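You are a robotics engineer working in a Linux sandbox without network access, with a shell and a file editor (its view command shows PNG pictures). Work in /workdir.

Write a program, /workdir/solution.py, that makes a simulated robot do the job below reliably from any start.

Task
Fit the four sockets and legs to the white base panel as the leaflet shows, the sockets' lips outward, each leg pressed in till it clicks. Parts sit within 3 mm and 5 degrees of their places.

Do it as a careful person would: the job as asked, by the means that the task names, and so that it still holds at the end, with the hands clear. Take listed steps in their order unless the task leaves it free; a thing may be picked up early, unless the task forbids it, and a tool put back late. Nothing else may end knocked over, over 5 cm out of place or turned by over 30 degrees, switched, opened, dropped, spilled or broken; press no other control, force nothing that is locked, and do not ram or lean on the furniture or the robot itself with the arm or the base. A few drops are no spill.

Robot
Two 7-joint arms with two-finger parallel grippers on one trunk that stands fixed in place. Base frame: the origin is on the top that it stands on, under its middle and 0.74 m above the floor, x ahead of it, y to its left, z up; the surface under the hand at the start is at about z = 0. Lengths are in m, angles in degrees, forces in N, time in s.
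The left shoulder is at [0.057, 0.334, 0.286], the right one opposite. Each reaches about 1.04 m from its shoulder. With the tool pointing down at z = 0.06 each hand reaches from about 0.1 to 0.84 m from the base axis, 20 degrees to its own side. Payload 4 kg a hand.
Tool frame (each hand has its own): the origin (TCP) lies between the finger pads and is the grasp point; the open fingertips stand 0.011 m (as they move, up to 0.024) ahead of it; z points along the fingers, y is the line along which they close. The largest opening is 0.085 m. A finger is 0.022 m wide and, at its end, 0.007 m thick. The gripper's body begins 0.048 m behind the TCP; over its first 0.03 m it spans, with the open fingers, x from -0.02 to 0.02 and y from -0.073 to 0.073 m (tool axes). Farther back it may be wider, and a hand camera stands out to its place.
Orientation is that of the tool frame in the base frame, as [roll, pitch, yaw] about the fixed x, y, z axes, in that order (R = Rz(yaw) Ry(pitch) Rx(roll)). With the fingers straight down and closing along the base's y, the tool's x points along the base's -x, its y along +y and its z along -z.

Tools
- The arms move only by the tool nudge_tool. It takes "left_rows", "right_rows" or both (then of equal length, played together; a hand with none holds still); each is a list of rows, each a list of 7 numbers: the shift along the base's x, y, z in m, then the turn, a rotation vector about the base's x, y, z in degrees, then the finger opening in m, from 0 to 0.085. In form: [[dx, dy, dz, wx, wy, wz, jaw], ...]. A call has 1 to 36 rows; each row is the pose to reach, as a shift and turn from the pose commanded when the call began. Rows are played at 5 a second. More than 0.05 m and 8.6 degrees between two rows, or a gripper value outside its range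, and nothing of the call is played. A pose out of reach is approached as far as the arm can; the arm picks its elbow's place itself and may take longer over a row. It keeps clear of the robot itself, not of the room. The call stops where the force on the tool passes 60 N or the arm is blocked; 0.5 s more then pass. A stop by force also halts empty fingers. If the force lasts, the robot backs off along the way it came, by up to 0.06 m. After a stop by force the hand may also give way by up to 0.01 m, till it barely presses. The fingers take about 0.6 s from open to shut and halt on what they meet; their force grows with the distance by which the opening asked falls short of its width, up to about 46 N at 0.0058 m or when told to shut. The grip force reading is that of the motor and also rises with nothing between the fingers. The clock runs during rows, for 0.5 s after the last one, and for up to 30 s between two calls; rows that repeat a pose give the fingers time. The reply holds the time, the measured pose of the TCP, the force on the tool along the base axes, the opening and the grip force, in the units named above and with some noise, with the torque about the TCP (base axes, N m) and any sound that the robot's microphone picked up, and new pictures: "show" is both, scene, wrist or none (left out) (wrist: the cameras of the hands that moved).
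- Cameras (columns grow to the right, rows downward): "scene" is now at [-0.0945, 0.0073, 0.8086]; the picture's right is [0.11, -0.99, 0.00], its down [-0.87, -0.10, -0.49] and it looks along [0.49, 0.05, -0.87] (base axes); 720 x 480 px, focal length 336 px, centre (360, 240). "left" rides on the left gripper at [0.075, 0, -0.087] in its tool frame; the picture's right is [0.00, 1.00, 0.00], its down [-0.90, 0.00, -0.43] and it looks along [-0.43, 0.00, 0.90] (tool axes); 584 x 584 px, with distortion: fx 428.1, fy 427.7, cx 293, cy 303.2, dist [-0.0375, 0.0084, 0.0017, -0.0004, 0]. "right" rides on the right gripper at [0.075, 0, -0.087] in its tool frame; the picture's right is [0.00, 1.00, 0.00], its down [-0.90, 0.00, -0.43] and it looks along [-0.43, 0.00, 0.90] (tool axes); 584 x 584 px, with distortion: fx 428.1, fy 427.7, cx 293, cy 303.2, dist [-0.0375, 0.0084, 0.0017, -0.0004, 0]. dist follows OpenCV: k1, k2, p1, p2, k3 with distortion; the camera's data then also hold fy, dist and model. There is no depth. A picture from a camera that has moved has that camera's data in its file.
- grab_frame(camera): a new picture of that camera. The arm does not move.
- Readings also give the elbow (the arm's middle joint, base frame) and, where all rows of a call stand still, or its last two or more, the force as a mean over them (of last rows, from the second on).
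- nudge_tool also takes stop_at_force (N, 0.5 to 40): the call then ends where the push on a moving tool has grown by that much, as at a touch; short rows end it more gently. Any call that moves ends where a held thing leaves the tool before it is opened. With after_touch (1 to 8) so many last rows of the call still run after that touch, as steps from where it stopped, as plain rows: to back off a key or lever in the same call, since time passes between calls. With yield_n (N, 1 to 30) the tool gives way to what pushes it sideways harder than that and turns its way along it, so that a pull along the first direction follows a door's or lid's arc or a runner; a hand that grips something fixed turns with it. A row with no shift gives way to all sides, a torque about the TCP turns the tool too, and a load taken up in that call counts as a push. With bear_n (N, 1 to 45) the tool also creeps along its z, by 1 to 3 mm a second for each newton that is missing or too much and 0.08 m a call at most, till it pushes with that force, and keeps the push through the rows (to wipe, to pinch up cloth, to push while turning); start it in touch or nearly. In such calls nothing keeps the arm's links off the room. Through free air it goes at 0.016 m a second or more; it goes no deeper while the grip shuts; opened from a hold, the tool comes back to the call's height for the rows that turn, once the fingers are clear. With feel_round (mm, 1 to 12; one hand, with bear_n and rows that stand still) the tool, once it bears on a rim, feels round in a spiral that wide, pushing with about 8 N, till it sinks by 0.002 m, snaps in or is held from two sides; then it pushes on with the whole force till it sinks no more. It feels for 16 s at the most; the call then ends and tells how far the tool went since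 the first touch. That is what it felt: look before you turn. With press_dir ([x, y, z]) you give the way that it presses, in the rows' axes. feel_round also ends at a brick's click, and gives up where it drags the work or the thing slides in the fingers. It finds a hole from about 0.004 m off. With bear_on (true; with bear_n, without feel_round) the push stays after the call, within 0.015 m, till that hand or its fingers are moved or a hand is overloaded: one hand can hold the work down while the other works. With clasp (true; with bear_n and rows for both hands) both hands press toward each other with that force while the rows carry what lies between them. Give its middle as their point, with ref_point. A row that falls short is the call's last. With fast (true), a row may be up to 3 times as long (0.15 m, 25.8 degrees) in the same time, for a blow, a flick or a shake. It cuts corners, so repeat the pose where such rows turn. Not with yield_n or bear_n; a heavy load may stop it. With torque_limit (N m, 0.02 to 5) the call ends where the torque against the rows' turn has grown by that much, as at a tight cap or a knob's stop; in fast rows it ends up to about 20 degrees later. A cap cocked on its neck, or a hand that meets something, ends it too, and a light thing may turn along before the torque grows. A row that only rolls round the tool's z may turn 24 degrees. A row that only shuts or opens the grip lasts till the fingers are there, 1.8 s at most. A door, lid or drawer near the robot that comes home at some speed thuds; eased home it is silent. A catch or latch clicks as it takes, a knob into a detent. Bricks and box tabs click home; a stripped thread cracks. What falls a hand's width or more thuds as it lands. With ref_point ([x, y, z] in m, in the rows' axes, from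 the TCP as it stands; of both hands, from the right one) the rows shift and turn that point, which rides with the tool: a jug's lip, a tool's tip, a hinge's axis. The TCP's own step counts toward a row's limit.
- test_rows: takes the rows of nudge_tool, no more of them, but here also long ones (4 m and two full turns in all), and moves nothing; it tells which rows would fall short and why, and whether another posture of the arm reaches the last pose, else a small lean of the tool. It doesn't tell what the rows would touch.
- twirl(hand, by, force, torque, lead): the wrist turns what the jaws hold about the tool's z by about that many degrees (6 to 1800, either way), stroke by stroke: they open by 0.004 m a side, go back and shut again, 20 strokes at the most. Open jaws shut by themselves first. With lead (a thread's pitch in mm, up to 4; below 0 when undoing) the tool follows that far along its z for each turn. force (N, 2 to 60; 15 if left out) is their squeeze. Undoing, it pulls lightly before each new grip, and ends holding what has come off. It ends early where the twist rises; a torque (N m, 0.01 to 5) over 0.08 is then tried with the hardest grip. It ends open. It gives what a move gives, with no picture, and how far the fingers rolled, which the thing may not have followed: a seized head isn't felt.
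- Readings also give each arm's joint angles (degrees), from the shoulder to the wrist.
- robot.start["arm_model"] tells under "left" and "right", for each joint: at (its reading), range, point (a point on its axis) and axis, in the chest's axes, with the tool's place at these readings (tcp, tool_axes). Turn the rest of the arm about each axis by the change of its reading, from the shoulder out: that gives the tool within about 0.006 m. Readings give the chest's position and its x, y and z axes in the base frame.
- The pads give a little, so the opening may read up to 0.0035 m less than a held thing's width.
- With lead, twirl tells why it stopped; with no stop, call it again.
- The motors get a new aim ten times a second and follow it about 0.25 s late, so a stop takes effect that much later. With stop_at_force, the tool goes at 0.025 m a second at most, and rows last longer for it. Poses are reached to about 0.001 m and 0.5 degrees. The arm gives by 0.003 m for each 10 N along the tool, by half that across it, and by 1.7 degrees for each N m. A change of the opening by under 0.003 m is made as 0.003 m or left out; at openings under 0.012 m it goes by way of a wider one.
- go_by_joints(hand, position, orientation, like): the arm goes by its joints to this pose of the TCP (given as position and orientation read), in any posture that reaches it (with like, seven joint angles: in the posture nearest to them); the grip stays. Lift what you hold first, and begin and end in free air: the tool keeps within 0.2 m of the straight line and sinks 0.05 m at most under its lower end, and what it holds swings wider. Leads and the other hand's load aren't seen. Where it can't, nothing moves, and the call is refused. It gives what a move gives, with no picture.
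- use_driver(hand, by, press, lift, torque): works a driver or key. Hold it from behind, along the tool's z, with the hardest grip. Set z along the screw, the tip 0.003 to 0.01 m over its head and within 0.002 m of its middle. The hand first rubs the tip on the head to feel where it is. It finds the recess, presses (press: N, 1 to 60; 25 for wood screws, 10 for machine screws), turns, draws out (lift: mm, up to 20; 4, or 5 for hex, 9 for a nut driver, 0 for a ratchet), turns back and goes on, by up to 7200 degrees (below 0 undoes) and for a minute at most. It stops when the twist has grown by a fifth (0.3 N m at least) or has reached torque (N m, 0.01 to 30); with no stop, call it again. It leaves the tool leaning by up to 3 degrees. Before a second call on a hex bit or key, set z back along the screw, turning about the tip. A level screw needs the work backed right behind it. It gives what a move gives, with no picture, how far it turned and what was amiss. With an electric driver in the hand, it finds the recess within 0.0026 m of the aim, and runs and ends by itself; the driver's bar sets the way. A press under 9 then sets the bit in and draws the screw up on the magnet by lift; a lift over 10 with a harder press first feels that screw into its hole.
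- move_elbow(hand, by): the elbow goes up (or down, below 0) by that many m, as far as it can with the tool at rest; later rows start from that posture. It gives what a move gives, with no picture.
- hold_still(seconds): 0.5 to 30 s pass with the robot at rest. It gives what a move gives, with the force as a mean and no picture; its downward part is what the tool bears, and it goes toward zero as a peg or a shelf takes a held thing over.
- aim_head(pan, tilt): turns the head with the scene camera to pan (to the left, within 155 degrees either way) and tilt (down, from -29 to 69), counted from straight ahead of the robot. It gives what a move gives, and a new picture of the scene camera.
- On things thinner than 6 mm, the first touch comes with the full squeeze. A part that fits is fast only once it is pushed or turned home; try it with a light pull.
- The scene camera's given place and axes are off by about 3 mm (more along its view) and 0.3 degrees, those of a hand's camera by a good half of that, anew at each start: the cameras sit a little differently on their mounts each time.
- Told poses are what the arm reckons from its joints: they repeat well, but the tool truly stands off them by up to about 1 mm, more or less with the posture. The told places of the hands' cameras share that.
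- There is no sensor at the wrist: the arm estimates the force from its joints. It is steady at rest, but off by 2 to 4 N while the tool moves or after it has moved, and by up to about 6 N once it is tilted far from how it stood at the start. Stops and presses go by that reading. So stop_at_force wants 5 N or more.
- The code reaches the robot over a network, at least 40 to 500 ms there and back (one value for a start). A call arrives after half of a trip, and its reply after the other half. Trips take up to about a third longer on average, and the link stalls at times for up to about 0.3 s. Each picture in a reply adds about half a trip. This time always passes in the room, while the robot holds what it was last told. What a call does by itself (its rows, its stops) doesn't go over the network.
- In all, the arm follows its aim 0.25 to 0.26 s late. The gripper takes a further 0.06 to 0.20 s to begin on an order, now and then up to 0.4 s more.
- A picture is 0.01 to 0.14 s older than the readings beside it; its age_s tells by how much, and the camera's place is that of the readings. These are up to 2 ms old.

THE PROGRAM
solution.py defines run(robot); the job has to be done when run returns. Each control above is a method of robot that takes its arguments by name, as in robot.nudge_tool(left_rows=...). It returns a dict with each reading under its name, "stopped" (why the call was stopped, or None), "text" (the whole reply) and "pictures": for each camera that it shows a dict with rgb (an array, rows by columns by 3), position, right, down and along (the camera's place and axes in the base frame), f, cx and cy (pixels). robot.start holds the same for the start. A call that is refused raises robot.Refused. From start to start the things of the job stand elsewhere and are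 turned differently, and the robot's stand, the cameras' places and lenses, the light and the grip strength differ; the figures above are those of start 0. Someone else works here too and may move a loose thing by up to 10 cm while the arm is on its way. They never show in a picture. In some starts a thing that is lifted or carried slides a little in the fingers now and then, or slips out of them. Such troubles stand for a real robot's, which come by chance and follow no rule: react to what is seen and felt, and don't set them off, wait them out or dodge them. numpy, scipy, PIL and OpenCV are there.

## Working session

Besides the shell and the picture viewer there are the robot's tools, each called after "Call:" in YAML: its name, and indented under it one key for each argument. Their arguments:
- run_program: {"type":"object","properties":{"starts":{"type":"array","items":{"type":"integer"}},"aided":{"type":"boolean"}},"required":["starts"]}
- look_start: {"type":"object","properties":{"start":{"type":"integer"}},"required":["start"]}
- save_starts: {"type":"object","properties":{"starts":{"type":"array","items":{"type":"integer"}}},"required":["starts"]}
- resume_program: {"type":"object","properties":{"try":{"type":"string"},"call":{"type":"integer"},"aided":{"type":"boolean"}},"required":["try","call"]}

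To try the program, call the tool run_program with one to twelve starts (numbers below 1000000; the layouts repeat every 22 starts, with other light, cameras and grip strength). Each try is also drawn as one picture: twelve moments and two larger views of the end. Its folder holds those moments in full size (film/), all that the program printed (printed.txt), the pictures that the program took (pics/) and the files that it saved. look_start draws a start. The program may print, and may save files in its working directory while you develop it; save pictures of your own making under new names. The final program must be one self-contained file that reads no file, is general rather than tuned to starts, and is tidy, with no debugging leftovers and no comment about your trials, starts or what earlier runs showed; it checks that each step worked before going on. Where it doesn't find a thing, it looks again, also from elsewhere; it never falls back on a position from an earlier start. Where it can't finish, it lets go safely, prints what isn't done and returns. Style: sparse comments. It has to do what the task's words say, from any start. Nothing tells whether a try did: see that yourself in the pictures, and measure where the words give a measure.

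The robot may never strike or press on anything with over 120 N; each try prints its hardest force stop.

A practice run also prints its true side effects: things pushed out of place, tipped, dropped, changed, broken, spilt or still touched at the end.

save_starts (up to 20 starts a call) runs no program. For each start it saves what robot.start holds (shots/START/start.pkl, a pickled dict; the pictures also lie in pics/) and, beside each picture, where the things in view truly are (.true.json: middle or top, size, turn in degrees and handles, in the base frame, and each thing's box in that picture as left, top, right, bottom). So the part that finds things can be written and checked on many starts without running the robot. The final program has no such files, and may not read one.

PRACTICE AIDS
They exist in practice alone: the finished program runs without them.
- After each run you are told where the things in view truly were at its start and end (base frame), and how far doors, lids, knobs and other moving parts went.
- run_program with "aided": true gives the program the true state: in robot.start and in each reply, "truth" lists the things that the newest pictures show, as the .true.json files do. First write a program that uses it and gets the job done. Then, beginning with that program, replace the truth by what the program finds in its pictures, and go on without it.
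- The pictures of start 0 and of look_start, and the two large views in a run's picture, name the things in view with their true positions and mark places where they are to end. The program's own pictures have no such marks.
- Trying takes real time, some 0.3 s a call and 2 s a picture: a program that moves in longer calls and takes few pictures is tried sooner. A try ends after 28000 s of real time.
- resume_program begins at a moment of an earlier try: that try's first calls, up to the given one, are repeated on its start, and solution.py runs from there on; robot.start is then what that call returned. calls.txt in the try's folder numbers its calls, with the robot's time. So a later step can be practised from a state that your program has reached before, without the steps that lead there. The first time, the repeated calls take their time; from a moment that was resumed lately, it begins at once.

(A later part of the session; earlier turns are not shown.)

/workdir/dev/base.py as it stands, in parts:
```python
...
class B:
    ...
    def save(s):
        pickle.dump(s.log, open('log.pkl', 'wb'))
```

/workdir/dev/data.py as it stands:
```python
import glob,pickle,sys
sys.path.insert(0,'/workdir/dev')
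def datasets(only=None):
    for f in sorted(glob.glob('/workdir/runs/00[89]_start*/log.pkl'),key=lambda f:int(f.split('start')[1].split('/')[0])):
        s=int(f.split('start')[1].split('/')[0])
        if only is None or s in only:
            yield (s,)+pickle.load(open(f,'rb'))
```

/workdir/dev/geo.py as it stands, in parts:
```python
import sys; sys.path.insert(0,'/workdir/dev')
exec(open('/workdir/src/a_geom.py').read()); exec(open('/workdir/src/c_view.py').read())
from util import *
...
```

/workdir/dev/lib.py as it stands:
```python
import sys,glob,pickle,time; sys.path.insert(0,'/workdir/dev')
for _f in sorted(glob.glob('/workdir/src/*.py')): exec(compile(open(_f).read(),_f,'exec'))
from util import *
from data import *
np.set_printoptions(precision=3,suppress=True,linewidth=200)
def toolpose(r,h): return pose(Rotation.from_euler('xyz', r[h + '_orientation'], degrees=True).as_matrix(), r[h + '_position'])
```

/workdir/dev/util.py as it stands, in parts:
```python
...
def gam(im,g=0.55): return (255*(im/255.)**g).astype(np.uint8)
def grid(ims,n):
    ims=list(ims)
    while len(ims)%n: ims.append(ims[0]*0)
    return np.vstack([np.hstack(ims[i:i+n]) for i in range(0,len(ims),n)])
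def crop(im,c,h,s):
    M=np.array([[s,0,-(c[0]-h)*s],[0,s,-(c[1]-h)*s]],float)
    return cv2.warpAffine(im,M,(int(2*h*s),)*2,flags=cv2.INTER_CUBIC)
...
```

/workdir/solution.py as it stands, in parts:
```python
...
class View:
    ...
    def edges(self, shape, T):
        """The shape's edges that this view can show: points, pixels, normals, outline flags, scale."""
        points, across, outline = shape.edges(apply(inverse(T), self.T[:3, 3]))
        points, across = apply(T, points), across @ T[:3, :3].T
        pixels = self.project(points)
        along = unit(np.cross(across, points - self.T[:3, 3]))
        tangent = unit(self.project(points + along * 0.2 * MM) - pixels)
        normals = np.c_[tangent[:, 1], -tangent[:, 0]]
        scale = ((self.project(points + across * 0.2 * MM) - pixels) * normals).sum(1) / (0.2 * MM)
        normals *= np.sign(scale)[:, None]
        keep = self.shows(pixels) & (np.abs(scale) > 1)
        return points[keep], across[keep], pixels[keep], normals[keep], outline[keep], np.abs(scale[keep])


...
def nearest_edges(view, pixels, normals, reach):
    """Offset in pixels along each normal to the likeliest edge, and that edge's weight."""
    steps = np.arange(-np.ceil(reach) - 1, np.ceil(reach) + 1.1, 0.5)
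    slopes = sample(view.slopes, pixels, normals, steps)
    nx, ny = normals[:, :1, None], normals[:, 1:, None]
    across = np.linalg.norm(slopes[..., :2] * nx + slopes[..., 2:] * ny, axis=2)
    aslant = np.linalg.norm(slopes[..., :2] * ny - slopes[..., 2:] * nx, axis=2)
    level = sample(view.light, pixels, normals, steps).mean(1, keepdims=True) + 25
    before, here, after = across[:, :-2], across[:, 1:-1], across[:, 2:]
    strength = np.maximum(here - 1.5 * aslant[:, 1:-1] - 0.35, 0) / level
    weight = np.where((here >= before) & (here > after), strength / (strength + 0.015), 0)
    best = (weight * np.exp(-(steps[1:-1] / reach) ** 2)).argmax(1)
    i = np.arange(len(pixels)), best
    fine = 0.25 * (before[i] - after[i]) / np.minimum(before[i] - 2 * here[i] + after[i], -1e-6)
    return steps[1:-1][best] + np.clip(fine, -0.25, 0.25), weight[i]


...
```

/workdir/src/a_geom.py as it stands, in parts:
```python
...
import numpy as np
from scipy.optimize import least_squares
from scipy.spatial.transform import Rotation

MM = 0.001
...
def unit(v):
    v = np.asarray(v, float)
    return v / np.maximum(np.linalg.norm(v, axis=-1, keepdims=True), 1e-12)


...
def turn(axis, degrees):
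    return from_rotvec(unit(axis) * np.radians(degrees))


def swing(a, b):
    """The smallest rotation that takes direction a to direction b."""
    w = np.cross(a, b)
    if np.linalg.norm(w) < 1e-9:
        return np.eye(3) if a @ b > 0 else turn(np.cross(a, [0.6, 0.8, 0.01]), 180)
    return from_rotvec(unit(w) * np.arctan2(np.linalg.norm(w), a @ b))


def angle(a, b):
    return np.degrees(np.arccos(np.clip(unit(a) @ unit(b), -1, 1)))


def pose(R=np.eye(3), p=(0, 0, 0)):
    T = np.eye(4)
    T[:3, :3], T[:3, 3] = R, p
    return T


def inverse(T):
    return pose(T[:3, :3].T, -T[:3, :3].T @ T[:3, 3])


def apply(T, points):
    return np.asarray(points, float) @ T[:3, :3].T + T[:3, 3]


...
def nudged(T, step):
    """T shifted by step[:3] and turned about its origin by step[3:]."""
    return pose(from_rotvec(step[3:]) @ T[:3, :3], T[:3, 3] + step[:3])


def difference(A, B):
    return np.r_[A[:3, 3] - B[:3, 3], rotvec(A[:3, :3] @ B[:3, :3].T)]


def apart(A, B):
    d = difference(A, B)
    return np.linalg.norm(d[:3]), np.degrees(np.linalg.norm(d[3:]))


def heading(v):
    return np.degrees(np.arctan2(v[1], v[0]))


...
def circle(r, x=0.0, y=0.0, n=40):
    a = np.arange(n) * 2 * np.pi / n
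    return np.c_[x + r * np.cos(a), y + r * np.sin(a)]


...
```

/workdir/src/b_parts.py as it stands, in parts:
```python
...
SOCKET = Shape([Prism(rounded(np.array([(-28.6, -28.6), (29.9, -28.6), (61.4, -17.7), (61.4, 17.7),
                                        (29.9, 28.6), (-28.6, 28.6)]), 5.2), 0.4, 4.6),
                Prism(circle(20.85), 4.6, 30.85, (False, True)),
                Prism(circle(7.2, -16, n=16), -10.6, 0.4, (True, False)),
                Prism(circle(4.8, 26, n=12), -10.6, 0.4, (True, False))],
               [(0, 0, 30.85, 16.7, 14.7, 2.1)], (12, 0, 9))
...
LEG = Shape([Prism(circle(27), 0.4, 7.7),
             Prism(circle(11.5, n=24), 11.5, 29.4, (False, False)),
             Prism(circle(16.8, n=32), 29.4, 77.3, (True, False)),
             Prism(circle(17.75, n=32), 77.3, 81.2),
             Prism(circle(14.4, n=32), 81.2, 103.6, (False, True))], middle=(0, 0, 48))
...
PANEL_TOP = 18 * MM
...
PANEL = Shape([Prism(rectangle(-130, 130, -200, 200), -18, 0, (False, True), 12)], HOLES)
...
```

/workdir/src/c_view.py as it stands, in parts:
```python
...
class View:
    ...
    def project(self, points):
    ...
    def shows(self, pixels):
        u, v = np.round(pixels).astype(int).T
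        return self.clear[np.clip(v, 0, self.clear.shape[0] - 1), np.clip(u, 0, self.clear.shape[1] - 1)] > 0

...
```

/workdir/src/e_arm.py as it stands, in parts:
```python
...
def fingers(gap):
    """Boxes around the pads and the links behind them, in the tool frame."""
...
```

View /workdir/v/a.png

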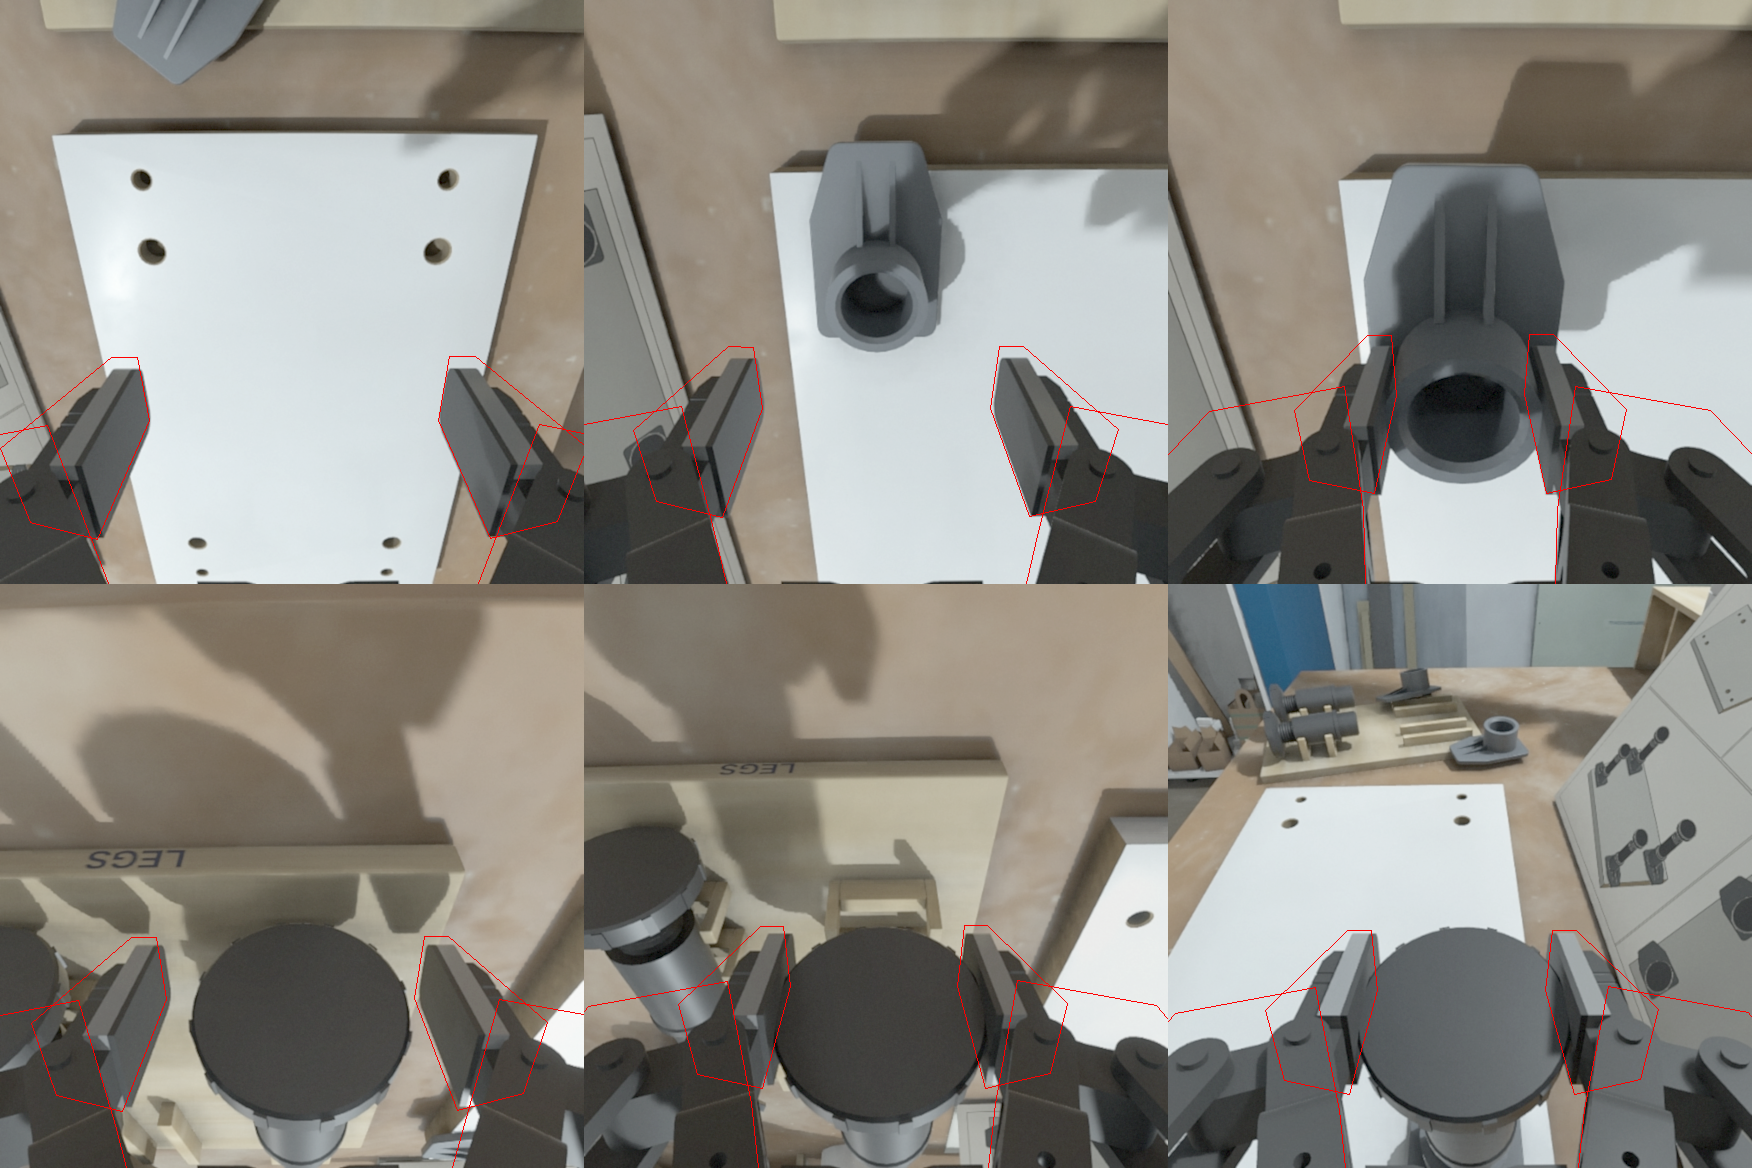

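```bash
cd /workdir; cat > /tmp/a.py <<'E'
exec(open('/workdir/dev/lib.py').read())
for s,truth,log in datasets():
    pan=[t for t in truth if 'panel' in t['name']][0]
    Tp=pose(turn(Z,pan['yaw']-90),np.array(pan['centre'])+[0,0,.009])
    for hand in ('left','right'):
        out=[]
        for h,tag,r in log:
            if h!=hand: continue
            v=View(r['pictures'][h]); T=toolpose(r,h)
            c=np.log((v.rgb[...,2]+3)/(v.rgb[...,0]+3))
            g=np.mgrid[-.11:.11:.01,-.12:.12:.01].reshape(2,-1).T
            uv=v.project(apply(Tp,np.c_[g,np.zeros(len(g))])); ok=v.shows(uv)&(uv[:,1]<350)
            u=uv[ok].astype(int)
            pc=np.median(c[u[:,1],u[:,0]]) if ok.sum()>10 else np.nan
            pl=np.median(v.light[u[:,1],u[:,0]]) if ok.sum()>10 else np.nan
            f=np.r_[v.rgb[500:575,5:70].reshape(-1,3),v.rgb[500:575,-60:-5].reshape(-1,3)].mean(0)
            out.append((np.log((f[2]+3)/(f[0]+3)),f.mean(),pc,pl))
        out=np.array(out)
        print(s,hand[0],'fing %.2f..%.2f L %d..%d  panel %.2f..%.2f L %d..%d'%(out[:,0].min(),out[:,0].max(),out[:,1].min(),out[:,1].max(),np.nanmin(out[:,2]),np.nanmax(out[:,2]),np.nanmin(out[:,3]),np.nanmax(out[:,3])))
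E
python3 /tmp/a.py
```

```text
0 l fing -0.08..0.06 L 15..36  panel 0.07..0.09 L 183..211
0 r fing -0.11..-0.00 L 19..34  panel 0.06..0.07 L 195..217
2 l fing -0.14..-0.05 L 25..54  panel -0.01..0.03 L 205..246
2 r fing -0.08..-0.02 L 23..47  panel 0.08..0.10 L 185..215
3 l fing -0.04..0.12 L 18..44  panel 0.02..0.14 L 204..250
3 r fing 0.03..0.14 L 14..25  panel 0.06..0.18 L 212..249
6 l fing 0.13..0.21 L 26..57  panel 0.01..0.19 L 209..253
6 r fing -0.07..0.04 L 25..43  panel 0.00..0.05 L 208..240
7 l fing 0.05..0.12 L 24..60  panel 0.01..0.17 L 202..254
7 r fing -0.02..0.06 L 20..47  panel 0.12..0.15 L 174..228
8 l fing -0.19..-0.06 L 27..49  panel 0.03..0.04 L 203..222
8 r fing -0.21..-0.10 L 31..56  panel 0.05..0.06 L 215..234
9 l fing 0.00..0.13 L 22..42  panel 0.13..0.15 L 206..236
9 r fing -0.06..0.04 L 18..38  panel 0.11..0.12 L 205..219
10 l fing -0.05..0.02 L 32..57  panel -0.00..0.07 L 225..254
10 r fing -0.12..-0.06 L 31..68  panel 0.00..0.04 L 205..246
13 l fing -0.10..0.03 L 19..51  panel 0.02..0.07 L 200..252
13 r fing -0.17..-0.02 L 16..32  panel 0.05..0.06 L 211..237
14 l fing -0.13..0.00 L 24..42  panel 0.02..0.04 L 219..237
14 r fing -0.07..0.04 L 23..43  panel 0.00..0.12 L 229..254
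15 l fing -0.13..-0.03 L 23..48  panel 0.03..0.03 L 203..230
15 r fing -0.27..-0.15 L 24..49  panel -0.02..-0.00 L 219..254
16 l fing -0.03..0.10 L 23..47  panel 0.12..0.13 L 202..227
16 r fing -0.05..0.02 L 21..38  panel 0.09..0.10 L 202..224
19 l fing -0.13..0.00 L 24..43  panel 0.03..0.05 L 199..220
19 r fing -0.12..-0.01 L 20..38  panel 0.05..0.09 L 202..249
21 l fing -0.06..0.06 L 26..58  panel 0.09..0.12 L 219..243
21 r fing -0.11..-0.00 L 25..64  panel 0.03..0.12 L 223..252
```

```bash
cd /workdir; cat > /tmp/a.py <<'E'
exec(open('/workdir/dev/lib.py').read())
import json
for s in range(22):
    T={}
    for f in glob.glob(f'shots/{s}/**/*.true.json',recursive=True):
        j=json.load(open(f)); j=j if isinstance(j,list) else j.get('things',j)
        for t in j: T[(t['name'],tuple(t['centre']))]=t
    T=list(T.values())
    p=[t for t in T if 'panel' in t['name']][0]; l=[t for t in T if 'leaflet' in t['name']][0]
    B=[t for t in T if 'board' in t['name']]
    print(s,'pan',p['centre'][:2],p['yaw']-90,'leaf',np.round(np.subtract(l['centre'],p['centre'])[:2],3),l['yaw']-90,'boards',[(list(np.round(np.subtract(b['centre'],p['centre'])[:2],3).tolist()),b['yaw']-90) for b in B])
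s,truth,log=next(datasets([0]))
ims=[]
for i in (1,0,5):
    v=View(log[i][2]['pictures']['left'])
    g=np.mgrid[-.16:.16:.0005,-.11:.11:.0005]
    for z in ((.026,.04) if i==1 else (.026,)):
        P=np.c_[.48+g[0].ravel(),.34+g[1].ravel(),np.full(g[0].size,z)]
        uv=v.project(P).astype(np.float32).reshape(g[0].shape+(2,))
        im=gam(cv2.remap(v.rgb,uv[...,0],uv[...,1],cv2.INTER_LINEAR).clip(0,255)).copy()
        for k in range(0,640,40): cv2.line(im,(0,k),(8,k),(255,0,0),1); cv2.putText(im,str(k//2-160),(10,k+4),0,.35,(255,0,0))
        for k in range(20,440,40): cv2.line(im,(k,0),(k,8),(255,0,0),1); cv2.putText(im,str(k//2-110),(k-8,20),0,.35,(255,0,0))
        ims.append(im)
save('a.png',grid(ims,4))
E
python3 /tmp/a.py
```

```text
0 pan [0.465, 0.0] 0.0 leaf [-0.293  0.011] 2.0 boards [([0.035, -0.356], 13.0), ([0.015, 0.34], 0.0)]
1 pan [0.466, 0.005] 2.0 leaf [-0.311 -0.003] 0.0 boards [([0.029, 0.333], -5.0), ([0.005, -0.366], -2.0)]
2 pan [0.479, 0.014] -6.0 leaf [-0.299 -0.024] -3.0 boards [([0.001, 0.326], 0.0), ([0.009, -0.378], 20.0)]
3 pan [0.438, -0.025] -2.0 leaf [-0.27   0.032] -1.0 boards [([0.025, 0.339], -2.0), ([0.042, -0.315], 0.0)]
4 pan [0.467, 0.013] 2.0 leaf [-0.289 -0.036] 2.0 boards [([-0.013, -0.361], 1.0), ([0.032, 0.314], 0.0)]
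5 pan [0.472, -0.006] -1.0 leaf [-0.294 -0.016] 5.0 boards [([-0.008, 0.338], -10.0), ([0.015, -0.36], 3.0)]
6 pan [0.475, -0.017] 4.0 leaf [-0.299  0.007] 3.0 boards [([0.037, -0.338], 4.0), ([-0.002, 0.347], 7.0)]
7 pan [0.465, 0.0] 0.0 leaf [-0.31  -0.014] 0.0 boards [([0.015, 0.34], 0.0), ([0.02, -0.352], -2.0)]
8 pan [0.467, 0.005] -2.0 leaf [-0.295 -0.027] -4.0 boards [([0.044, -0.356], -1.0), ([0.036, 0.332], -1.0)]
9 pan [0.493, 0.02] 4.0 leaf [-0.318 -0.021] 2.0 boards [([-0.013, 0.32], 0.0), ([-0.013, -0.36], 0.0)]
10 pan [0.465, 0.0] 0.0 leaf [-0.29   0.019] 0.0 boards [([0.015, 0.34], 0.0), ([0.02, -0.346], 1.0)]
11 pan [0.454, 0.005] -2.0 leaf [-0.27  -0.013] 4.0 boards [([0.026, 0.331], -1.0), ([0.018, -0.358], 8.0)]
12 pan [0.491, 0.03] 1.0 leaf [-0.328 -0.004] 1.0 boards [([-0.016, 0.308], 0.0), ([-0.011, -0.37], 0.0)]
13 pan [0.474, -0.014] 5.0 leaf [-0.311 -0.014] 2.0 boards [([0.006, 0.354], 0.0), ([0.013, -0.345], 5.0)]
14 pan [0.467, -0.006] 9.0 leaf [-0.292  0.002] 4.0 boards [([0.032, 0.344], 11.0), ([-0.004, -0.353], -3.0)]
15 pan [0.444, -0.025] -1.0 leaf [-0.263  0.047] -1.0 boards [([0.011, -0.34], -1.0), ([0.018, 0.34], -1.0)]
16 pan [0.574, -0.019] -1.0 leaf [-0.327  0.002] 10.0 boards [([-0.021, -0.346], -11.0), ([0.022, 0.34], -1.0)]
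17 pan [0.485, -0.006] 1.0 leaf [-0.32   0.032] 1.0 boards [([-0.005, 0.346], 0.0), ([-0.025, -0.364], 2.0)]
18 pan [0.465, 0.0] 0.0 leaf [-0.288 -0.012] 3.0 boards [([0.015, 0.34], 0.0), ([0.034, -0.357], -1.0)]
19 pan [0.474, -0.024] 4.0 leaf [-0.296  0.033] 3.0 boards [([-0.008, 0.34], 4.0), ([0.037, -0.339], 4.0)]
20 pan [0.465, 0.0] 0.0 leaf [-0.292  0.028] 2.0 boards [([0.015, 0.34], 0.0), ([0.031, -0.366], 8.0)]
21 pan [0.482, 0.021] -2.0 leaf [-0.309 -0.03 ] 2.0 boards [([-0.002, 0.319], 0.0), ([-0.002, -0.378], 2.0)]
```

View /workdir/v/a.png

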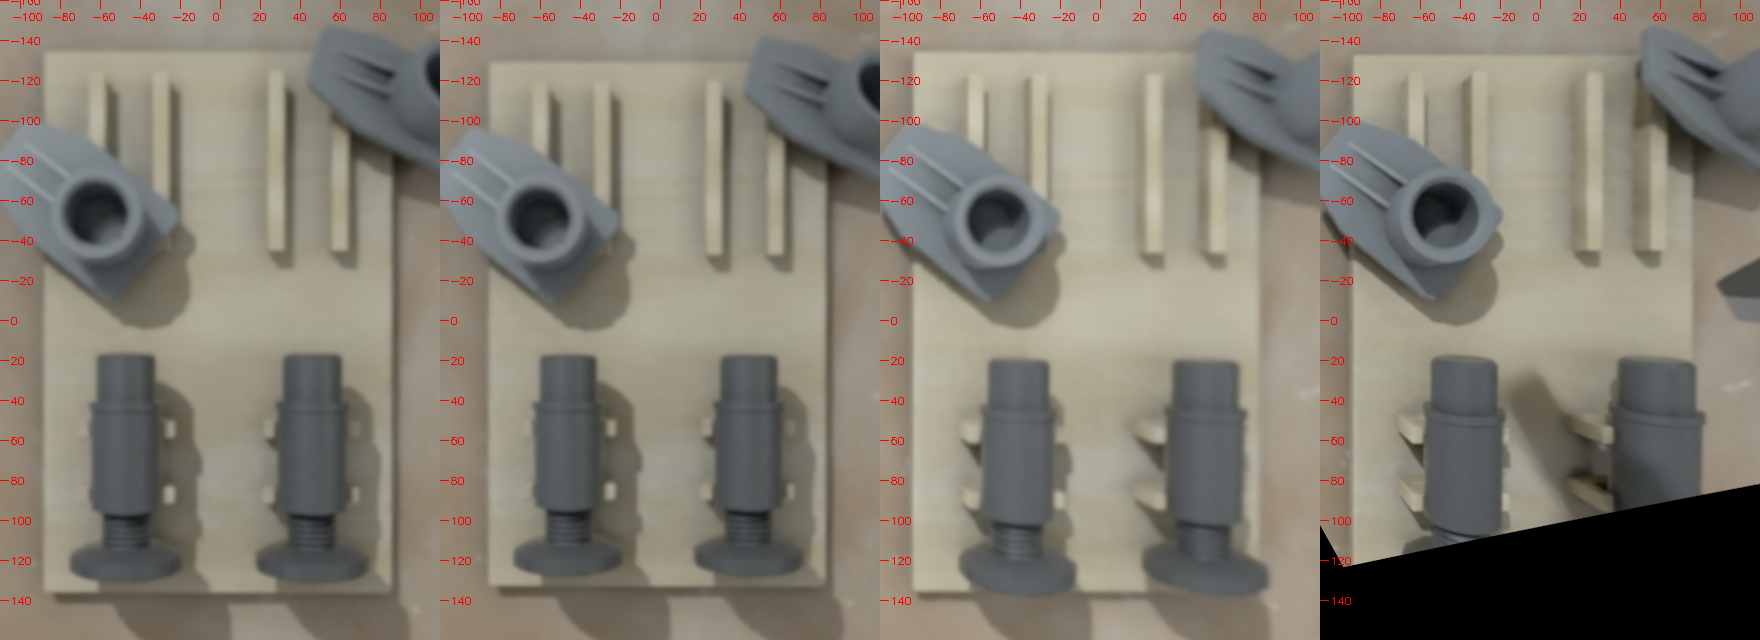

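```bash
cd /workdir
python3 - <<'E'
import re
a=open('/workdir/src/a_geom.py').read()
a=a.replace("from scipy.optimize import least_squares\n","from scipy import sparse\n")
open('/workdir/src/a_geom.py','w').write(a)
E
cat > src/c_view.py <<'E'
# ---------------------------------------------------------------- pictures and model fitting

def ramp(value, low, high):
    return np.clip((value - low) / (high - low), 0, 1).astype(np.float32)


def sample(image, at, border=cv2.BORDER_REPLICATE):
    at = np.asarray(at, np.float32)
    return cv2.remap(image, at[..., 0], at[..., 1], cv2.INTER_LINEAR, borderMode=border)


class View:
    """One picture with its camera. The parts are grey, the panel white, table and boards brown."""

    def __init__(self, picture, hidden=()):
        axes = np.array([picture["right"], picture["down"], picture["along"]], float).T
        self.T = self.told = pose(Rotation.from_matrix(axes).as_matrix(), picture["position"])
        self.f = np.array([picture["f"], picture.get("fy", picture["f"])], float)
        self.centre = np.array([picture["cx"], picture["cy"]], float)
        self.dist = np.array(picture.get("dist", np.zeros(5)), float)
        self.rgb = cv2.GaussianBlur(np.asarray(picture["rgb"], np.float32), (0, 0), 0.8)
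        self.light = self.rgb.mean(2)
        smooth = cv2.GaussianBlur(self.rgb, (0, 0), 0.8)
        self.blueness = np.log((smooth[..., 2] + 3) / (smooth[..., 0] + 3))
        self.slopes = np.dstack([cv2.Sobel(c, cv2.CV_32F, dx, 1 - dx) / 8 for dx in (1, 0)
                                 for c in (self.light, smooth[..., 2] - smooth[..., 0])])
        self.clear = np.zeros(self.light.shape, np.float32)
        self.clear[4:-6, 4:-4] = 1
        self.clear *= 1 - self.cover(hidden, 3)
        self.grey = self.white = None

    def sort_colours(self, neutral):
        colourless = ramp(self.blueness - neutral, -0.27, -0.13)
        bright = ramp(self.light, 95, 165)
        self.grey, self.white = colourless * (1 - bright), colourless * bright

    def project(self, points):
        local = (np.asarray(points) - self.T[:3, 3]) @ self.T[:3, :3]
        x, y = (np.clip(local[..., i] / np.maximum(local[..., 2], 1e-3), -4, 4) for i in (0, 1))
        k1, k2, p1, p2, k3 = self.dist
        r = np.minimum(x * x + y * y, 2)
        gain = 1 + r * (k1 + r * (k2 + r * k3))
        return self.centre + self.f * np.stack([x * gain + 2 * p1 * x * y + p2 * (r + 2 * x * x),
                                                y * gain + 2 * p2 * x * y + p1 * (r + 2 * y * y)], -1)

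    def cover(self, hulls, margin=0):
        """The mask of the pixels that these convex bodies cover."""
        mask = np.zeros(self.light.shape, np.uint8)
        for points in hulls:
            cv2.fillConvexPoly(mask, cv2.convexHull(np.round(self.project(points)).astype(np.int32)), 1)
        return cv2.dilate(mask, np.ones((2 * margin + 1,) * 2, np.uint8))

    def shows(self, pixels):
        return sample(self.clear, pixels.reshape(-1, 1, 2), cv2.BORDER_CONSTANT).reshape(pixels.shape[:-1]) > 0.5

    def edges(self, shape, T):
        """The shape's edges that this view can show: points, pixels, normals, outline flags, scale."""
        points, across, outline = shape.edges(apply(inverse(T), self.T[:3, 3]))
        points, across = apply(T, points), across @ T[:3, :3].T
        along = unit(np.cross(across, points - self.T[:3, 3]))
        pixels, ahead, aside = self.project(np.array([points, points + along * 1e-4, points + across * 1e-4]))
        normals = unit(ahead - pixels)[:, ::-1] * [1, -1]
        scale = ((aside - pixels) * normals).sum(1) / 1e-4
        normals *= np.sign(scale)[:, None]
        keep = self.shows(pixels) & (np.abs(scale) > 1)
        return points[keep], across[keep], pixels[keep], normals[keep], outline[keep], np.abs(scale[keep])


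def nearest_edges(view, pixels, normals, outline, reach, bright):
    """Offset in pixels along each normal to the likeliest edge, and that edge's weight."""
    steps = np.arange(-np.ceil(reach) - 1, np.ceil(reach) + 1.1, 0.5)
    at = pixels[:, None] + normals[:, None] * steps[:, None]
    slopes = sample(view.slopes, at)
    nx, ny = normals[:, :1, None], normals[:, 1:, None]
    rise = slopes[..., :2] * nx + slopes[..., 2:] * ny
    across = np.linalg.norm(rise, axis=2)
    aslant = np.linalg.norm(slopes[..., :2] * ny - slopes[..., 2:] * nx, axis=2)
    level = sample(view.light, at).mean(1, keepdims=True) + 25
    before, here, after = across[:, :-2], across[:, 1:-1], across[:, 2:]
    strength = np.maximum(here - 1.5 * aslant[:, 1:-1] - 0.35, 0) / level
    weight = np.where((here >= before) & (here > after), strength / (strength + 0.015), 0)
    inner, outer = at[:, 1:-1] - 2.5 * normals[:, None], at[:, 1:-1] + 2.5 * normals[:, None]
    if bright:
        falling = rise[:, 1:-1, 0] * np.where(outline, -1, 1)[:, None]
        solid = np.where(outline[:, None, None], inner, outer)
        weight *= ramp(falling / level, 0.01, 0.05) * ramp(sample(view.light, solid), 60, 110)
    else:
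        weight *= 0.1 + 0.9 * ramp(sample(view.grey, inner), 0.1, 0.6)
        weight *= 1 - 0.5 * outline[:, None] * sample(view.grey, outer)
    best = (weight * np.exp(-(steps[1:-1] / reach) ** 2)).argmax(1)
    i = np.arange(len(pixels)), best
    fine = 0.25 * (before[i] - after[i]) / np.minimum(before[i] - 2 * here[i] + after[i], -1e-6)
    return steps[1:-1][best] + np.clip(fine, -0.25, 0.25), weight[i]


def fit(shape, T, views, reaches, leeway=(0.02, 0.02, 0.02, 0.5, 0.5, 0.5)):
    """Draws the pose onto the edges in the views; the reaches, in mm, narrow from step to step."""
    first, stiffness = T, np.diag(1 / np.square(leeway))
    for reach in reaches:
        H, g = stiffness.copy(), stiffness @ difference(first, T)
        for view in views:
            points, across, pixels, normals, outline, scale = view.edges(shape, T)
            if len(points) < 8:
                continue
            span = max(reach * MM * np.median(scale), 1.5)
            offset, weight = nearest_edges(view, pixels, normals, outline, span, shape is PANEL)
            weight *= (scale / (1 + 0.5 * span)) ** 2 / (1 + (offset / (0.5 * span)) ** 2)
            J = np.c_[across, np.cross(points - T[:3, 3], across)]
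            H += J.T @ (J * weight[:, None])
            g += J.T @ (weight * offset / scale)
        T = nudged(T, np.linalg.solve(H, g))
    return T


def support(shape, T, views):
    """How well the edges in the views bear the pose out, from 0 to 1."""
    total, count = 0.0, 30.0
    for view in views:
        points, across, pixels, normals, outline, scale = view.edges(shape, T)
        if len(points):
            near = 0.8 + 0.3 * MM * scale
            offset, weight = nearest_edges(view, pixels, normals, outline, 2 * near.max(), shape is PANEL)
            total, count = total + (weight * np.exp(-(offset / near) ** 2)).sum(), count + len(points)
    return total / count
E
cat > src/d_find.py <<'E'
# ---------------------------------------------------------------- finding things

class Patterns:
    """A shape's edges and silhouette from all sides, for a coarse search."""
    CELL, HALF, BINS, SLIDE = 3 * MM, 21, 8, 8

    def __init__(self, shape, directions):
        self.shape, self.turns = shape, []
        grid = np.mgrid[-self.HALF:self.HALF + 1:2, -self.HALF:self.HALF + 1:2].reshape(2, -1).T * self.CELL
        rows = []
        for direction in directions:
            R, eye = swing(direction, -Z), shape.middle + 0.45 * direction
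            points, across, _ = shape.edges(eye)
            local = (points - eye) @ R.T
            flat = (local[:, :2] * 0.45 / local[:, 2:])[::2]
            slant = np.arctan2(*(across[::2] @ R.T)[:, 1::-1].T)
            rays = shape.middle + np.c_[grid, np.zeros(len(grid))] @ R
            inside = np.any([np.less(*p.span(eye, rays)) for p in shape.prisms], 0)
            around = (cv2.dilate(inside.reshape(self.HALF + 1, -1).astype(np.uint8), np.ones((3, 3))).ravel() > 0) & ~inside
            weights = np.r_[np.full(len(flat), 1 / len(flat)), np.full(inside.sum(), 0.7 / inside.sum()),
                            np.full(around.sum(), -0.5 / around.sum())]
            for spin in np.arange(0, 360, 12):
                S = turn(Z, spin)
                cells = np.round(np.r_[flat, grid[inside], grid[around]] @ S[:2, :2].T / self.CELL).astype(int)
                cells = np.clip(cells + self.HALF, 0, 2 * self.HALF)
                layer = np.full(len(cells), self.BINS)
                layer[:len(flat)] = np.round((slant + np.radians(spin)) / np.pi * self.BINS) % self.BINS
                rows.append((np.ravel_multi_index((layer, cells[:, 1], cells[:, 0]), self.window()), weights))
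                self.turns.append(S @ R)
        columns, weights = (np.concatenate(part) for part in zip(*rows))
        self.matrix = sparse.csr_matrix((weights.astype(np.float32), columns,
                                         np.cumsum([0] + [len(r[0]) for r in rows])),
                                        shape=(len(rows), np.prod(self.window())))

    def window(self):
        return self.BINS + 1, 2 * self.HALF + 1, 2 * self.HALF + 1

    def guesses(self, view, point, count):
        """The likeliest poses of the shape near the point."""
        frame = swing(Z, unit(point - view.T[:3, 3]))
        size = 2 * (self.HALF + self.SLIDE) + 1
        v, u = (np.mgrid[:3 * size, :3 * size] - (3 * size - 1) / 2) * self.CELL / 3
        at = view.project(point + u[..., None] * frame[:, 0] + v[..., None] * frame[:, 1])
        clear = sample(view.clear, at, cv2.BORDER_CONSTANT)
        grey = sample(view.grey, at) * clear + 0.4 * (1 - clear)
        layers = cv2.GaussianBlur(np.dstack([np.log(sample(view.light, at) + 20), 0.4 * grey]), (0, 0), 0.8)
        gx, gy = (cv2.Sobel(layers, cv2.CV_32F, dx, 1 - dx) / 8 for dx in (1, 0))
        near_grey = cv2.dilate(grey, np.ones((3, 3))) * clear
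        maps = []
        for a in np.arange(self.BINS) * np.pi / self.BINS:
            c, s = float(np.cos(a)), float(np.sin(a))
            edge = np.maximum(np.abs(gx * c + gy * s) - 1.2 * np.abs(gy * c - gx * s) - 0.004, 0).sum(2)
            edge = cv2.dilate(edge / (edge + 0.025) * near_grey, np.ones((3, 3)))
            maps.append(cv2.GaussianBlur(edge, (0, 0), 1.2))
        maps = np.array(maps + [grey], np.float32)[:, 1::3, 1::3]
        slides = np.lib.stride_tricks.sliding_window_view(maps, (2 * self.SLIDE + 1,) * 2, (1, 2))
        scores = self.matrix @ slides.reshape(self.matrix.shape[1], -1)
        found = []
        for i in np.argsort(-scores.max(1))[:40 * count]:
            dv, du = (np.array(divmod(scores[i].argmax(), 2 * self.SLIDE + 1)) - self.SLIDE) * self.CELL
            R = frame @ self.turns[i]
            T = pose(R, point + du * frame[:, 0] + dv * frame[:, 1] - R @ self.shape.middle)
            if len(found) < count and all(unlike(self.shape, T, other)[1] > 25 for other in found):
                found.append(T)
        return found


def unlike(shape, A, B):
    """Distance and angle between two poses of a part; a leg's spin doesn't count."""
    distance = np.linalg.norm(apply(A, shape.middle) - apply(B, shape.middle))
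    return distance, angle(A[:3, 2], B[:3, 2]) if shape is LEG else apart(A, B)[1]


def all_patterns():
    k = np.arange(160) + 0.5
    z, around = 1 - k / 80, k * np.pi * (3 - np.sqrt(5))
    sphere = np.c_[np.sqrt(1 - z * z) * np.cos(around), np.sqrt(1 - z * z) * np.sin(around), z]
    return [Patterns(SOCKET, sphere), Patterns(LEG, [turn(Y, a) @ Z for a in range(5, 180, 10)])]


def mosaic(views, layer, grid):
    """Each view's layer on the grid of points; NaN where the view doesn't show it."""
    found = []
    for view in views:
        at = view.project(grid)
        found.append(np.where(sample(view.clear, at, cv2.BORDER_CONSTANT) > 0.5, sample(layer(view), at), np.nan))
    return np.array(found)


def level_grid(x0, x1, y0, y1, z, cell):
    x, y = np.mgrid[x0:x1:cell, y0:y1:cell]
    return np.dstack([x, y, np.full(x.shape, z)])


def neutral_blueness(views):
    """The blueness of a colourless thing: that of the panel, the bluest bright area on the table."""
    grid = level_grid(0.32, 0.68, -0.25, 0.25, PANEL_TOP, 4 * MM)
    blueness, light = mosaic(views, lambda v: v.blueness, grid), mosaic(views, lambda v: v.light, grid)
    blueness, light = blueness[light > 140], light[light > 140]
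    panel = blueness > np.percentile(blueness, 90) - 0.2
    return np.median(blueness[panel & (light <= max(235, np.percentile(light[panel], 10)))])


def find_panel(views):
    cell = 5 * MM
    grid = level_grid(0.1, 0.9, -0.45, 0.45, PANEL_TOP, cell)
    white = mosaic(views, lambda v: v.white + 0.5 * v.grey, grid)
    seen = np.isfinite(white).sum(0)
    white = (np.nansum(white - 0.5, 0) / np.maximum(seen, 1)).astype(np.float32)
    offsets = level_grid(-0.25, 0.251, -0.27, 0.271, 0, cell)
    best = -np.inf, None
    for yaw in range(-40, 41, 2):
        beyond = (np.abs(offsets @ turn(Z, yaw))[..., :2] - PANEL.corners[:, :2].max(0)).max(2)
        kernel = (beyond < 0) * (1.0 + (beyond > -0.02)) - 2.0 * ((beyond > 0) & (beyond < 0.02))
        scores = cv2.filter2D(white, -1, kernel.astype(np.float32), borderType=cv2.BORDER_CONSTANT)
        if scores.max() > best[0]:
            best = scores.max(), pose(turn(Z, yaw), grid[np.unravel_index(scores.argmax(), scores.shape)])
    return fit(PANEL, best[1], views, (12, 8, 5, 3, 2), LYING)


LYING = (0.02, 0.02, 1e-5, 1e-5, 1e-5, 0.2)


def hulls(shape, T):
    return [apply(T, p.corners) for p in shape.prisms]


def rate(shape, T, views):
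    """Edge support, lessened where the silhouette isn't grey or the part couldn't lie so."""
    covered = [(v.cover(hulls(shape, T)) * v.clear, v.grey) for v in views]
    filled = sum((c * g).sum() for c, g in covered) / (sum(c.sum() for c, _ in covered) + 1)
    lowest = apply(T, shape.corners)[:, 2].min()
    return support(shape, T, views) * ramp(filled, 0.3, 0.85) * ramp(lowest, -0.012, -0.005) * ramp(-lowest, -0.07, -0.05)


def identify(patterns, views, point):
    """The best-rated part near the point: (rating, shape, pose)."""
    probe = point + np.c_[circle(0.04, n=8), np.zeros(8)]
    views = sorted((v for v in views if v.shows(v.project(probe)).sum() > 4),
                   key=lambda v: -v.shows(v.project(probe)).sum() + np.linalg.norm(v.T[:3, 3] - point))[:3]
    tried = []
    for lead in views[:2]:
        for kind in patterns:
            for T in kind.guesses(lead, point, 4 if kind.shape is SOCKET else 2):
                T = fit(kind.shape, T, [lead], (5, 4), (0.006,) * 3 + (0.3,) * 3)
                T = fit(kind.shape, T, views, (7, 5, 3, 2))
                tried.append((rate(kind.shape, T, views), kind.shape, T))
        if max(t[0] for t in tried) > 0.45:
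            break
    if not tried:
        return 0, None, None
    _, shape, T = max(tried, key=lambda t: t[0])
    T = fit(shape, T, views, (3, 2, 1.5, 1))
    return rate(shape, T, views), shape, T


def find_parts(patterns, views, bounds, known=()):
    """Sockets and legs within the bounds, other than the known ones, as (shape, pose)."""
    cell = 4 * MM
    grid = level_grid(bounds[0] - 0.08, bounds[1] + 0.08, bounds[2] - 0.08, bounds[3] + 0.08, 0.03, cell)
    untried = np.zeros(grid.shape[:2])
    untried[20:-20, 20:-20] = 1
    found = []
    for _ in range(24):
        bodies = [h for shape, T in list(known) + found for h in hulls(shape, T)]
        grey = mosaic(views, lambda v: v.grey * (1 - v.cover(bodies, 2)), grid)
        seen = np.isfinite(grey).sum(0)
        grey = np.where(seen > 0, 0.5 * np.nansum(grey, 0) / np.maximum(seen, 1)
                        + 0.5 * np.nan_to_num(grey, nan=1).min(0), 0).astype(np.float32)
        grey -= cv2.morphologyEx(grey, cv2.MORPH_OPEN, np.ones((21, 21)))
        blobs = (cv2.GaussianBlur(grey, (0, 0), 4) - 0.5 * cv2.GaussianBlur(grey, (0, 0), 12)) * untried
        if blobs.max() < 0.25:
            break
        point = grid[np.unravel_index(blobs.argmax(), blobs.shape)]
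        rating, shape, T = identify(patterns, views, point)
        if DEBUG: DEBUG.append((point, blobs.max(), rating, shape, T))
        untried *= np.linalg.norm(grid - point, axis=2) > 0.025
        if rating > 0.25 and all(np.linalg.norm(apply(T, shape.middle) - apply(U, other.middle)) > 0.025
                                 for other, U in list(known) + found):
            found.append((shape, T))
    return found
DEBUG = []
E
cat >> dev/lib.py <<'E'
def mkview(r,h): return View(r['pictures'][h],[apply(toolpose(r,h),b) for b in fingers(r[h+'_finger_gap'])])
def overlay(v,items,s=1,c=None,h=None):
    im=gam(v.rgb.clip(0,255))
    o=np.zeros(2)
    if c is not None: im=crop(im,c,h,s); o=np.array(c)-h
    elif s!=1: im=cv2.resize(im,None,fx=s,fy=s); o=np.array([.5/s-.5]*2)
    im=np.ascontiguousarray(im)
    for shape,T in items:
        P,A,uv,n,ol,sc=v.edges(shape,T)
        for q,k in zip((uv-o)*s,ol): cv2.circle(im,tuple(int(x*8) for x in q),6,(255,0,0) if k else (255,255,0),-1,cv2.LINE_AA,3)
    return im
E
cat > /tmp/a.py <<'E'
exec(open('/workdir/dev/lib.py').read())
t=time.time(); PAT=all_patterns(); print('patterns',time.time()-t)
ims=[]
for s,truth,log in datasets([int(a) for a in sys.argv[1:]] or None):
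    t=time.time()
    V={hand:[mkview(r,h) for h,tag,r in log if h==hand and tag[0]=='s'] for hand in ('left','right')}
    for hand in V:
        n=neutral_blueness(V[hand])
        for v in V[hand]: v.sort_colours(n)
    A=V['left']+V['right']
    P=find_panel(A); pan=[t for t in truth if 'panel' in t['name']][0]
    print(s,'panel err',(P[:2,3]-pan['centre'][:2])*1000,'%.1f'%(heading(P[:3,0])-pan['yaw']+90),'sup %.2f'%support(PANEL,P,A),'t %.1f'%(time.time()-t))
    DEBUG[:]=[0]
    F=find_parts(PAT,A,(P[0,3]-.2,P[0,3]+.24,-.58,.58))
    for p,b,r,sh,T in DEBUG[1:]:
        if sh is None: print('   none',p); continue
        c=apply(T,(16.4*MM,0,10*MM) if sh is SOCKET else (0,0,.0525))
        tt=min((t for t in truth if ('socket' if sh is SOCKET else 'plinth') in t['name']),key=lambda t:np.linalg.norm(t['centre']-c))
        e=np.linalg.norm(c-tt['centre'])*1000; te=angle(T[:3,2],Z)-tt['tilt']
        print('   ',p[:2],'blob %.2f rate %.2f'%(b,r),'S' if sh is SOCKET else 'L','err %.1f tilt %.0f/%d'%(e,angle(T[:3,2],Z),tt['tilt']),'yaw %.0f/%d'%(heading(T[:3,0]),tt['yaw']) if sh is SOCKET else '', '<<<<' if (r>.25)!=(e<4) else '')
    print('   found',len(F),'t %.1f'%(time.time()-t))
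    ims+=[overlay(v,F+[(PANEL,P)]) for v in (A[1],A[4])]
save('a.png',grid(ims[:6],3))
E
python3 /tmp/a.py 0 2 3
```

```text
patterns 0.6745216846466064
0 panel err [-0.718 -1.559] -0.1 sup 0.35 t 0.3
    [ 0.452 -0.444] blob 0.76 rate 0.49 S err 1.6 tilt 13/13 yaw 35/35 
    [0.372 0.432] blob 0.75 rate 0.44 S err 2.4 tilt 26/26 yaw -111/-111 
    [0.428 0.272] blob 0.75 rate 0.47 S err 1.3 tilt 0/0 yaw -128/-128 
    [0.264 0.072] blob 0.59 rate 0.18 S err 250.4 tilt 69/0 yaw 4/-128 
    [ 0.336 -0.296] blob 0.55 rate 0.30 S err 1.7 tilt 5/5 yaw 17/19 
    [0.264 0.044] blob 0.54 rate 0.19 S err 279.2 tilt 88/0 yaw 123/-128 
    [ 0.264 -0.06 ] blob 0.54 rate 0.29 S err 237.9 tilt 80/5 yaw -102/19 <<<<
    [ 0.572 -0.388] blob 0.53 rate 0.34 L err 2.9 tilt 89/91  
    [0.264 0.1  ] blob 0.52 rate 0.17 L err 346.0 tilt 105/91  
    [0.548 0.384] blob 0.50 rate 0.38 L err 2.7 tilt 89/91  
    [0.548 0.292] blob 0.50 rate 0.34 L err 2.3 tilt 90/91  
   none [0.264 0.016 0.03 ]
    [ 0.684 -0.052] blob 0.38 rate 0.01 S err 395.2 tilt 64/5 yaw -70/19 
    [ 0.556 -0.3  ] blob 0.37 rate 0.34 L err 2.6 tilt 89/91  
    [ 0.692 -0.076] blob 0.32 rate 0.00 S err 411.7 tilt 59/5 yaw 122/19 
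    [ 0.264 -0.14 ] blob 0.31 rate 0.05 S err 177.3 tilt 62/5 yaw -8/19 
   none [ 0.676 -0.028  0.03 ]
    [0.264 0.128] blob 0.29 rate 0.12 L err 338.3 tilt 104/91  
    [ 0.272 -0.116] blob 0.29 rate 0.28 S err 205.9 tilt 73/5 yaw -96/19 <<<<
    [ 0.696 -0.104] blob 0.28 rate 0.02 L err 243.0 tilt 99/91  
   found 10 t 10.4
2 panel err [-0.706 -0.886] 0.7 sup 0.33 t 0.3
    [0.434 0.464] blob 0.77 rate 0.56 S err 3.7 tilt 0/0 yaw -3/-3 
    [ 0.482 -0.496] blob 0.76 rate 0.40 S err 0.8 tilt 1/1 yaw 97/97 
    [ 0.334 -0.42 ] blob 0.77 rate 0.34 S err 2.2 tilt 16/17 yaw 168/169 
    [0.342 0.32 ] blob 0.71 rate 0.48 S err 4.3 tilt 21/21 yaw -136/-136 <<<<
    [ 0.57  -0.384] blob 0.56 rate 0.28 L err 2.8 tilt 89/91  
    [0.55  0.384] blob 0.54 rate 0.45 L err 3.9 tilt 90/91  
    [0.546 0.296] blob 0.43 rate 0.43 L err 4.0 tilt 90/91  <<<<
    [ 0.53  -0.308] blob 0.33 rate 0.26 L err 1.1 tilt 90/91  
    [ 0.686 -0.068] blob 0.31 rate 0.02 L err 257.5 tilt 131/91  
    [ 0.694 -0.092] blob 0.28 rate 0.03 S err 456.1 tilt 112/1 yaw 90/97 
    [0.278 0.144] blob 0.26 rate 0.00 L err 326.5 tilt 118/91  
    [ 0.678 -0.044] blob 0.26 rate 0.02 S err 481.1 tilt 64/1 yaw -72/97 
    [ 0.686 -0.116] blob 0.25 rate 0.02 S err 452.8 tilt 126/1 yaw 99/97 
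   found 8 t 8.6
3 panel err [-0.433 -1.831] 0.0 sup 0.26 t 0.3
    [0.342 0.436] blob 0.75 rate 0.27 S err 4.0 tilt 30/23 yaw 135/136 
    [ 0.554 -0.476] blob 0.74 rate 0.35 S err 4.5 tilt 1/0 yaw -16/-16 <<<<
    [ 0.41  -0.304] blob 0.69 rate 0.28 S err 2.8 tilt 1/0 yaw 179/180 
    [0.406 0.204] blob 0.68 rate 0.28 S err 2.6 tilt 6/6 yaw 165/165 
    [0.254 0.084] blob 0.67 rate 0.16 S err 170.0 tilt 55/6 yaw 22/165 
    [0.246 0.108] blob 0.60 rate 0.00 S err 161.3 tilt 53/6 yaw 68/165 
    [0.262 0.06 ] blob 0.58 rate 0.21 S err 193.8 tilt 59/6 yaw 77/165 
    [0.534 0.36 ] blob 0.58 rate 0.23 L err 2.4 tilt 90/91  <<<<
    [ 0.554 -0.388] blob 0.57 rate 0.25 L err 4.4 tilt 89/91  <<<<
    [ 0.546 -0.3  ] blob 0.55 rate 0.28 L err 3.8 tilt 88/91  
    [0.562 0.36 ] blob 0.55 rate 0.17 L err 3.9 tilt 88/91  <<<<
    [ 0.674 -0.04 ] blob 0.50 rate 0.26 S err 367.1 tilt 116/0 yaw -67/180 <<<<
    [0.506 0.36 ] blob 0.49 rate 0.18 L err 2.9 tilt 88/91  <<<<
    [0.534 0.268] blob 0.48 rate 0.19 L err 3.5 tilt 89/91  <<<<
    [0.562 0.268] blob 0.47 rate 0.21 L err 3.2 tilt 90/91  <<<<
    [0.238 0.132] blob 0.47 rate 0.19 L err 297.2 tilt 109/91  
    [0.586 0.352] blob 0.43 rate 0.13 S err 225.4 tilt 126/6 yaw 173/165 
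    [ 0.258 -0.088] blob 0.42 rate 0.30 S err 238.0 tilt 105/0 yaw -102/180 <<<<
    [0.246 0.156] blob 0.41 rate 0.17 L err 295.1 tilt 114/91  
    [0.506 0.268] blob 0.41 rate 0.21 L err 3.5 tilt 90/91  <<<<
    [0.274 0.1  ] blob 0.41 rate 0.19 L err 307.3 tilt 104/91  
    [0.266 0.124] blob 0.39 rate 0.20 S err 147.3 tilt 109/6 yaw -77/165 
   none [0.254 0.036 0.03 ]
   none [ 0.674 -0.012  0.03 ]
   found 8 t 14.6
```

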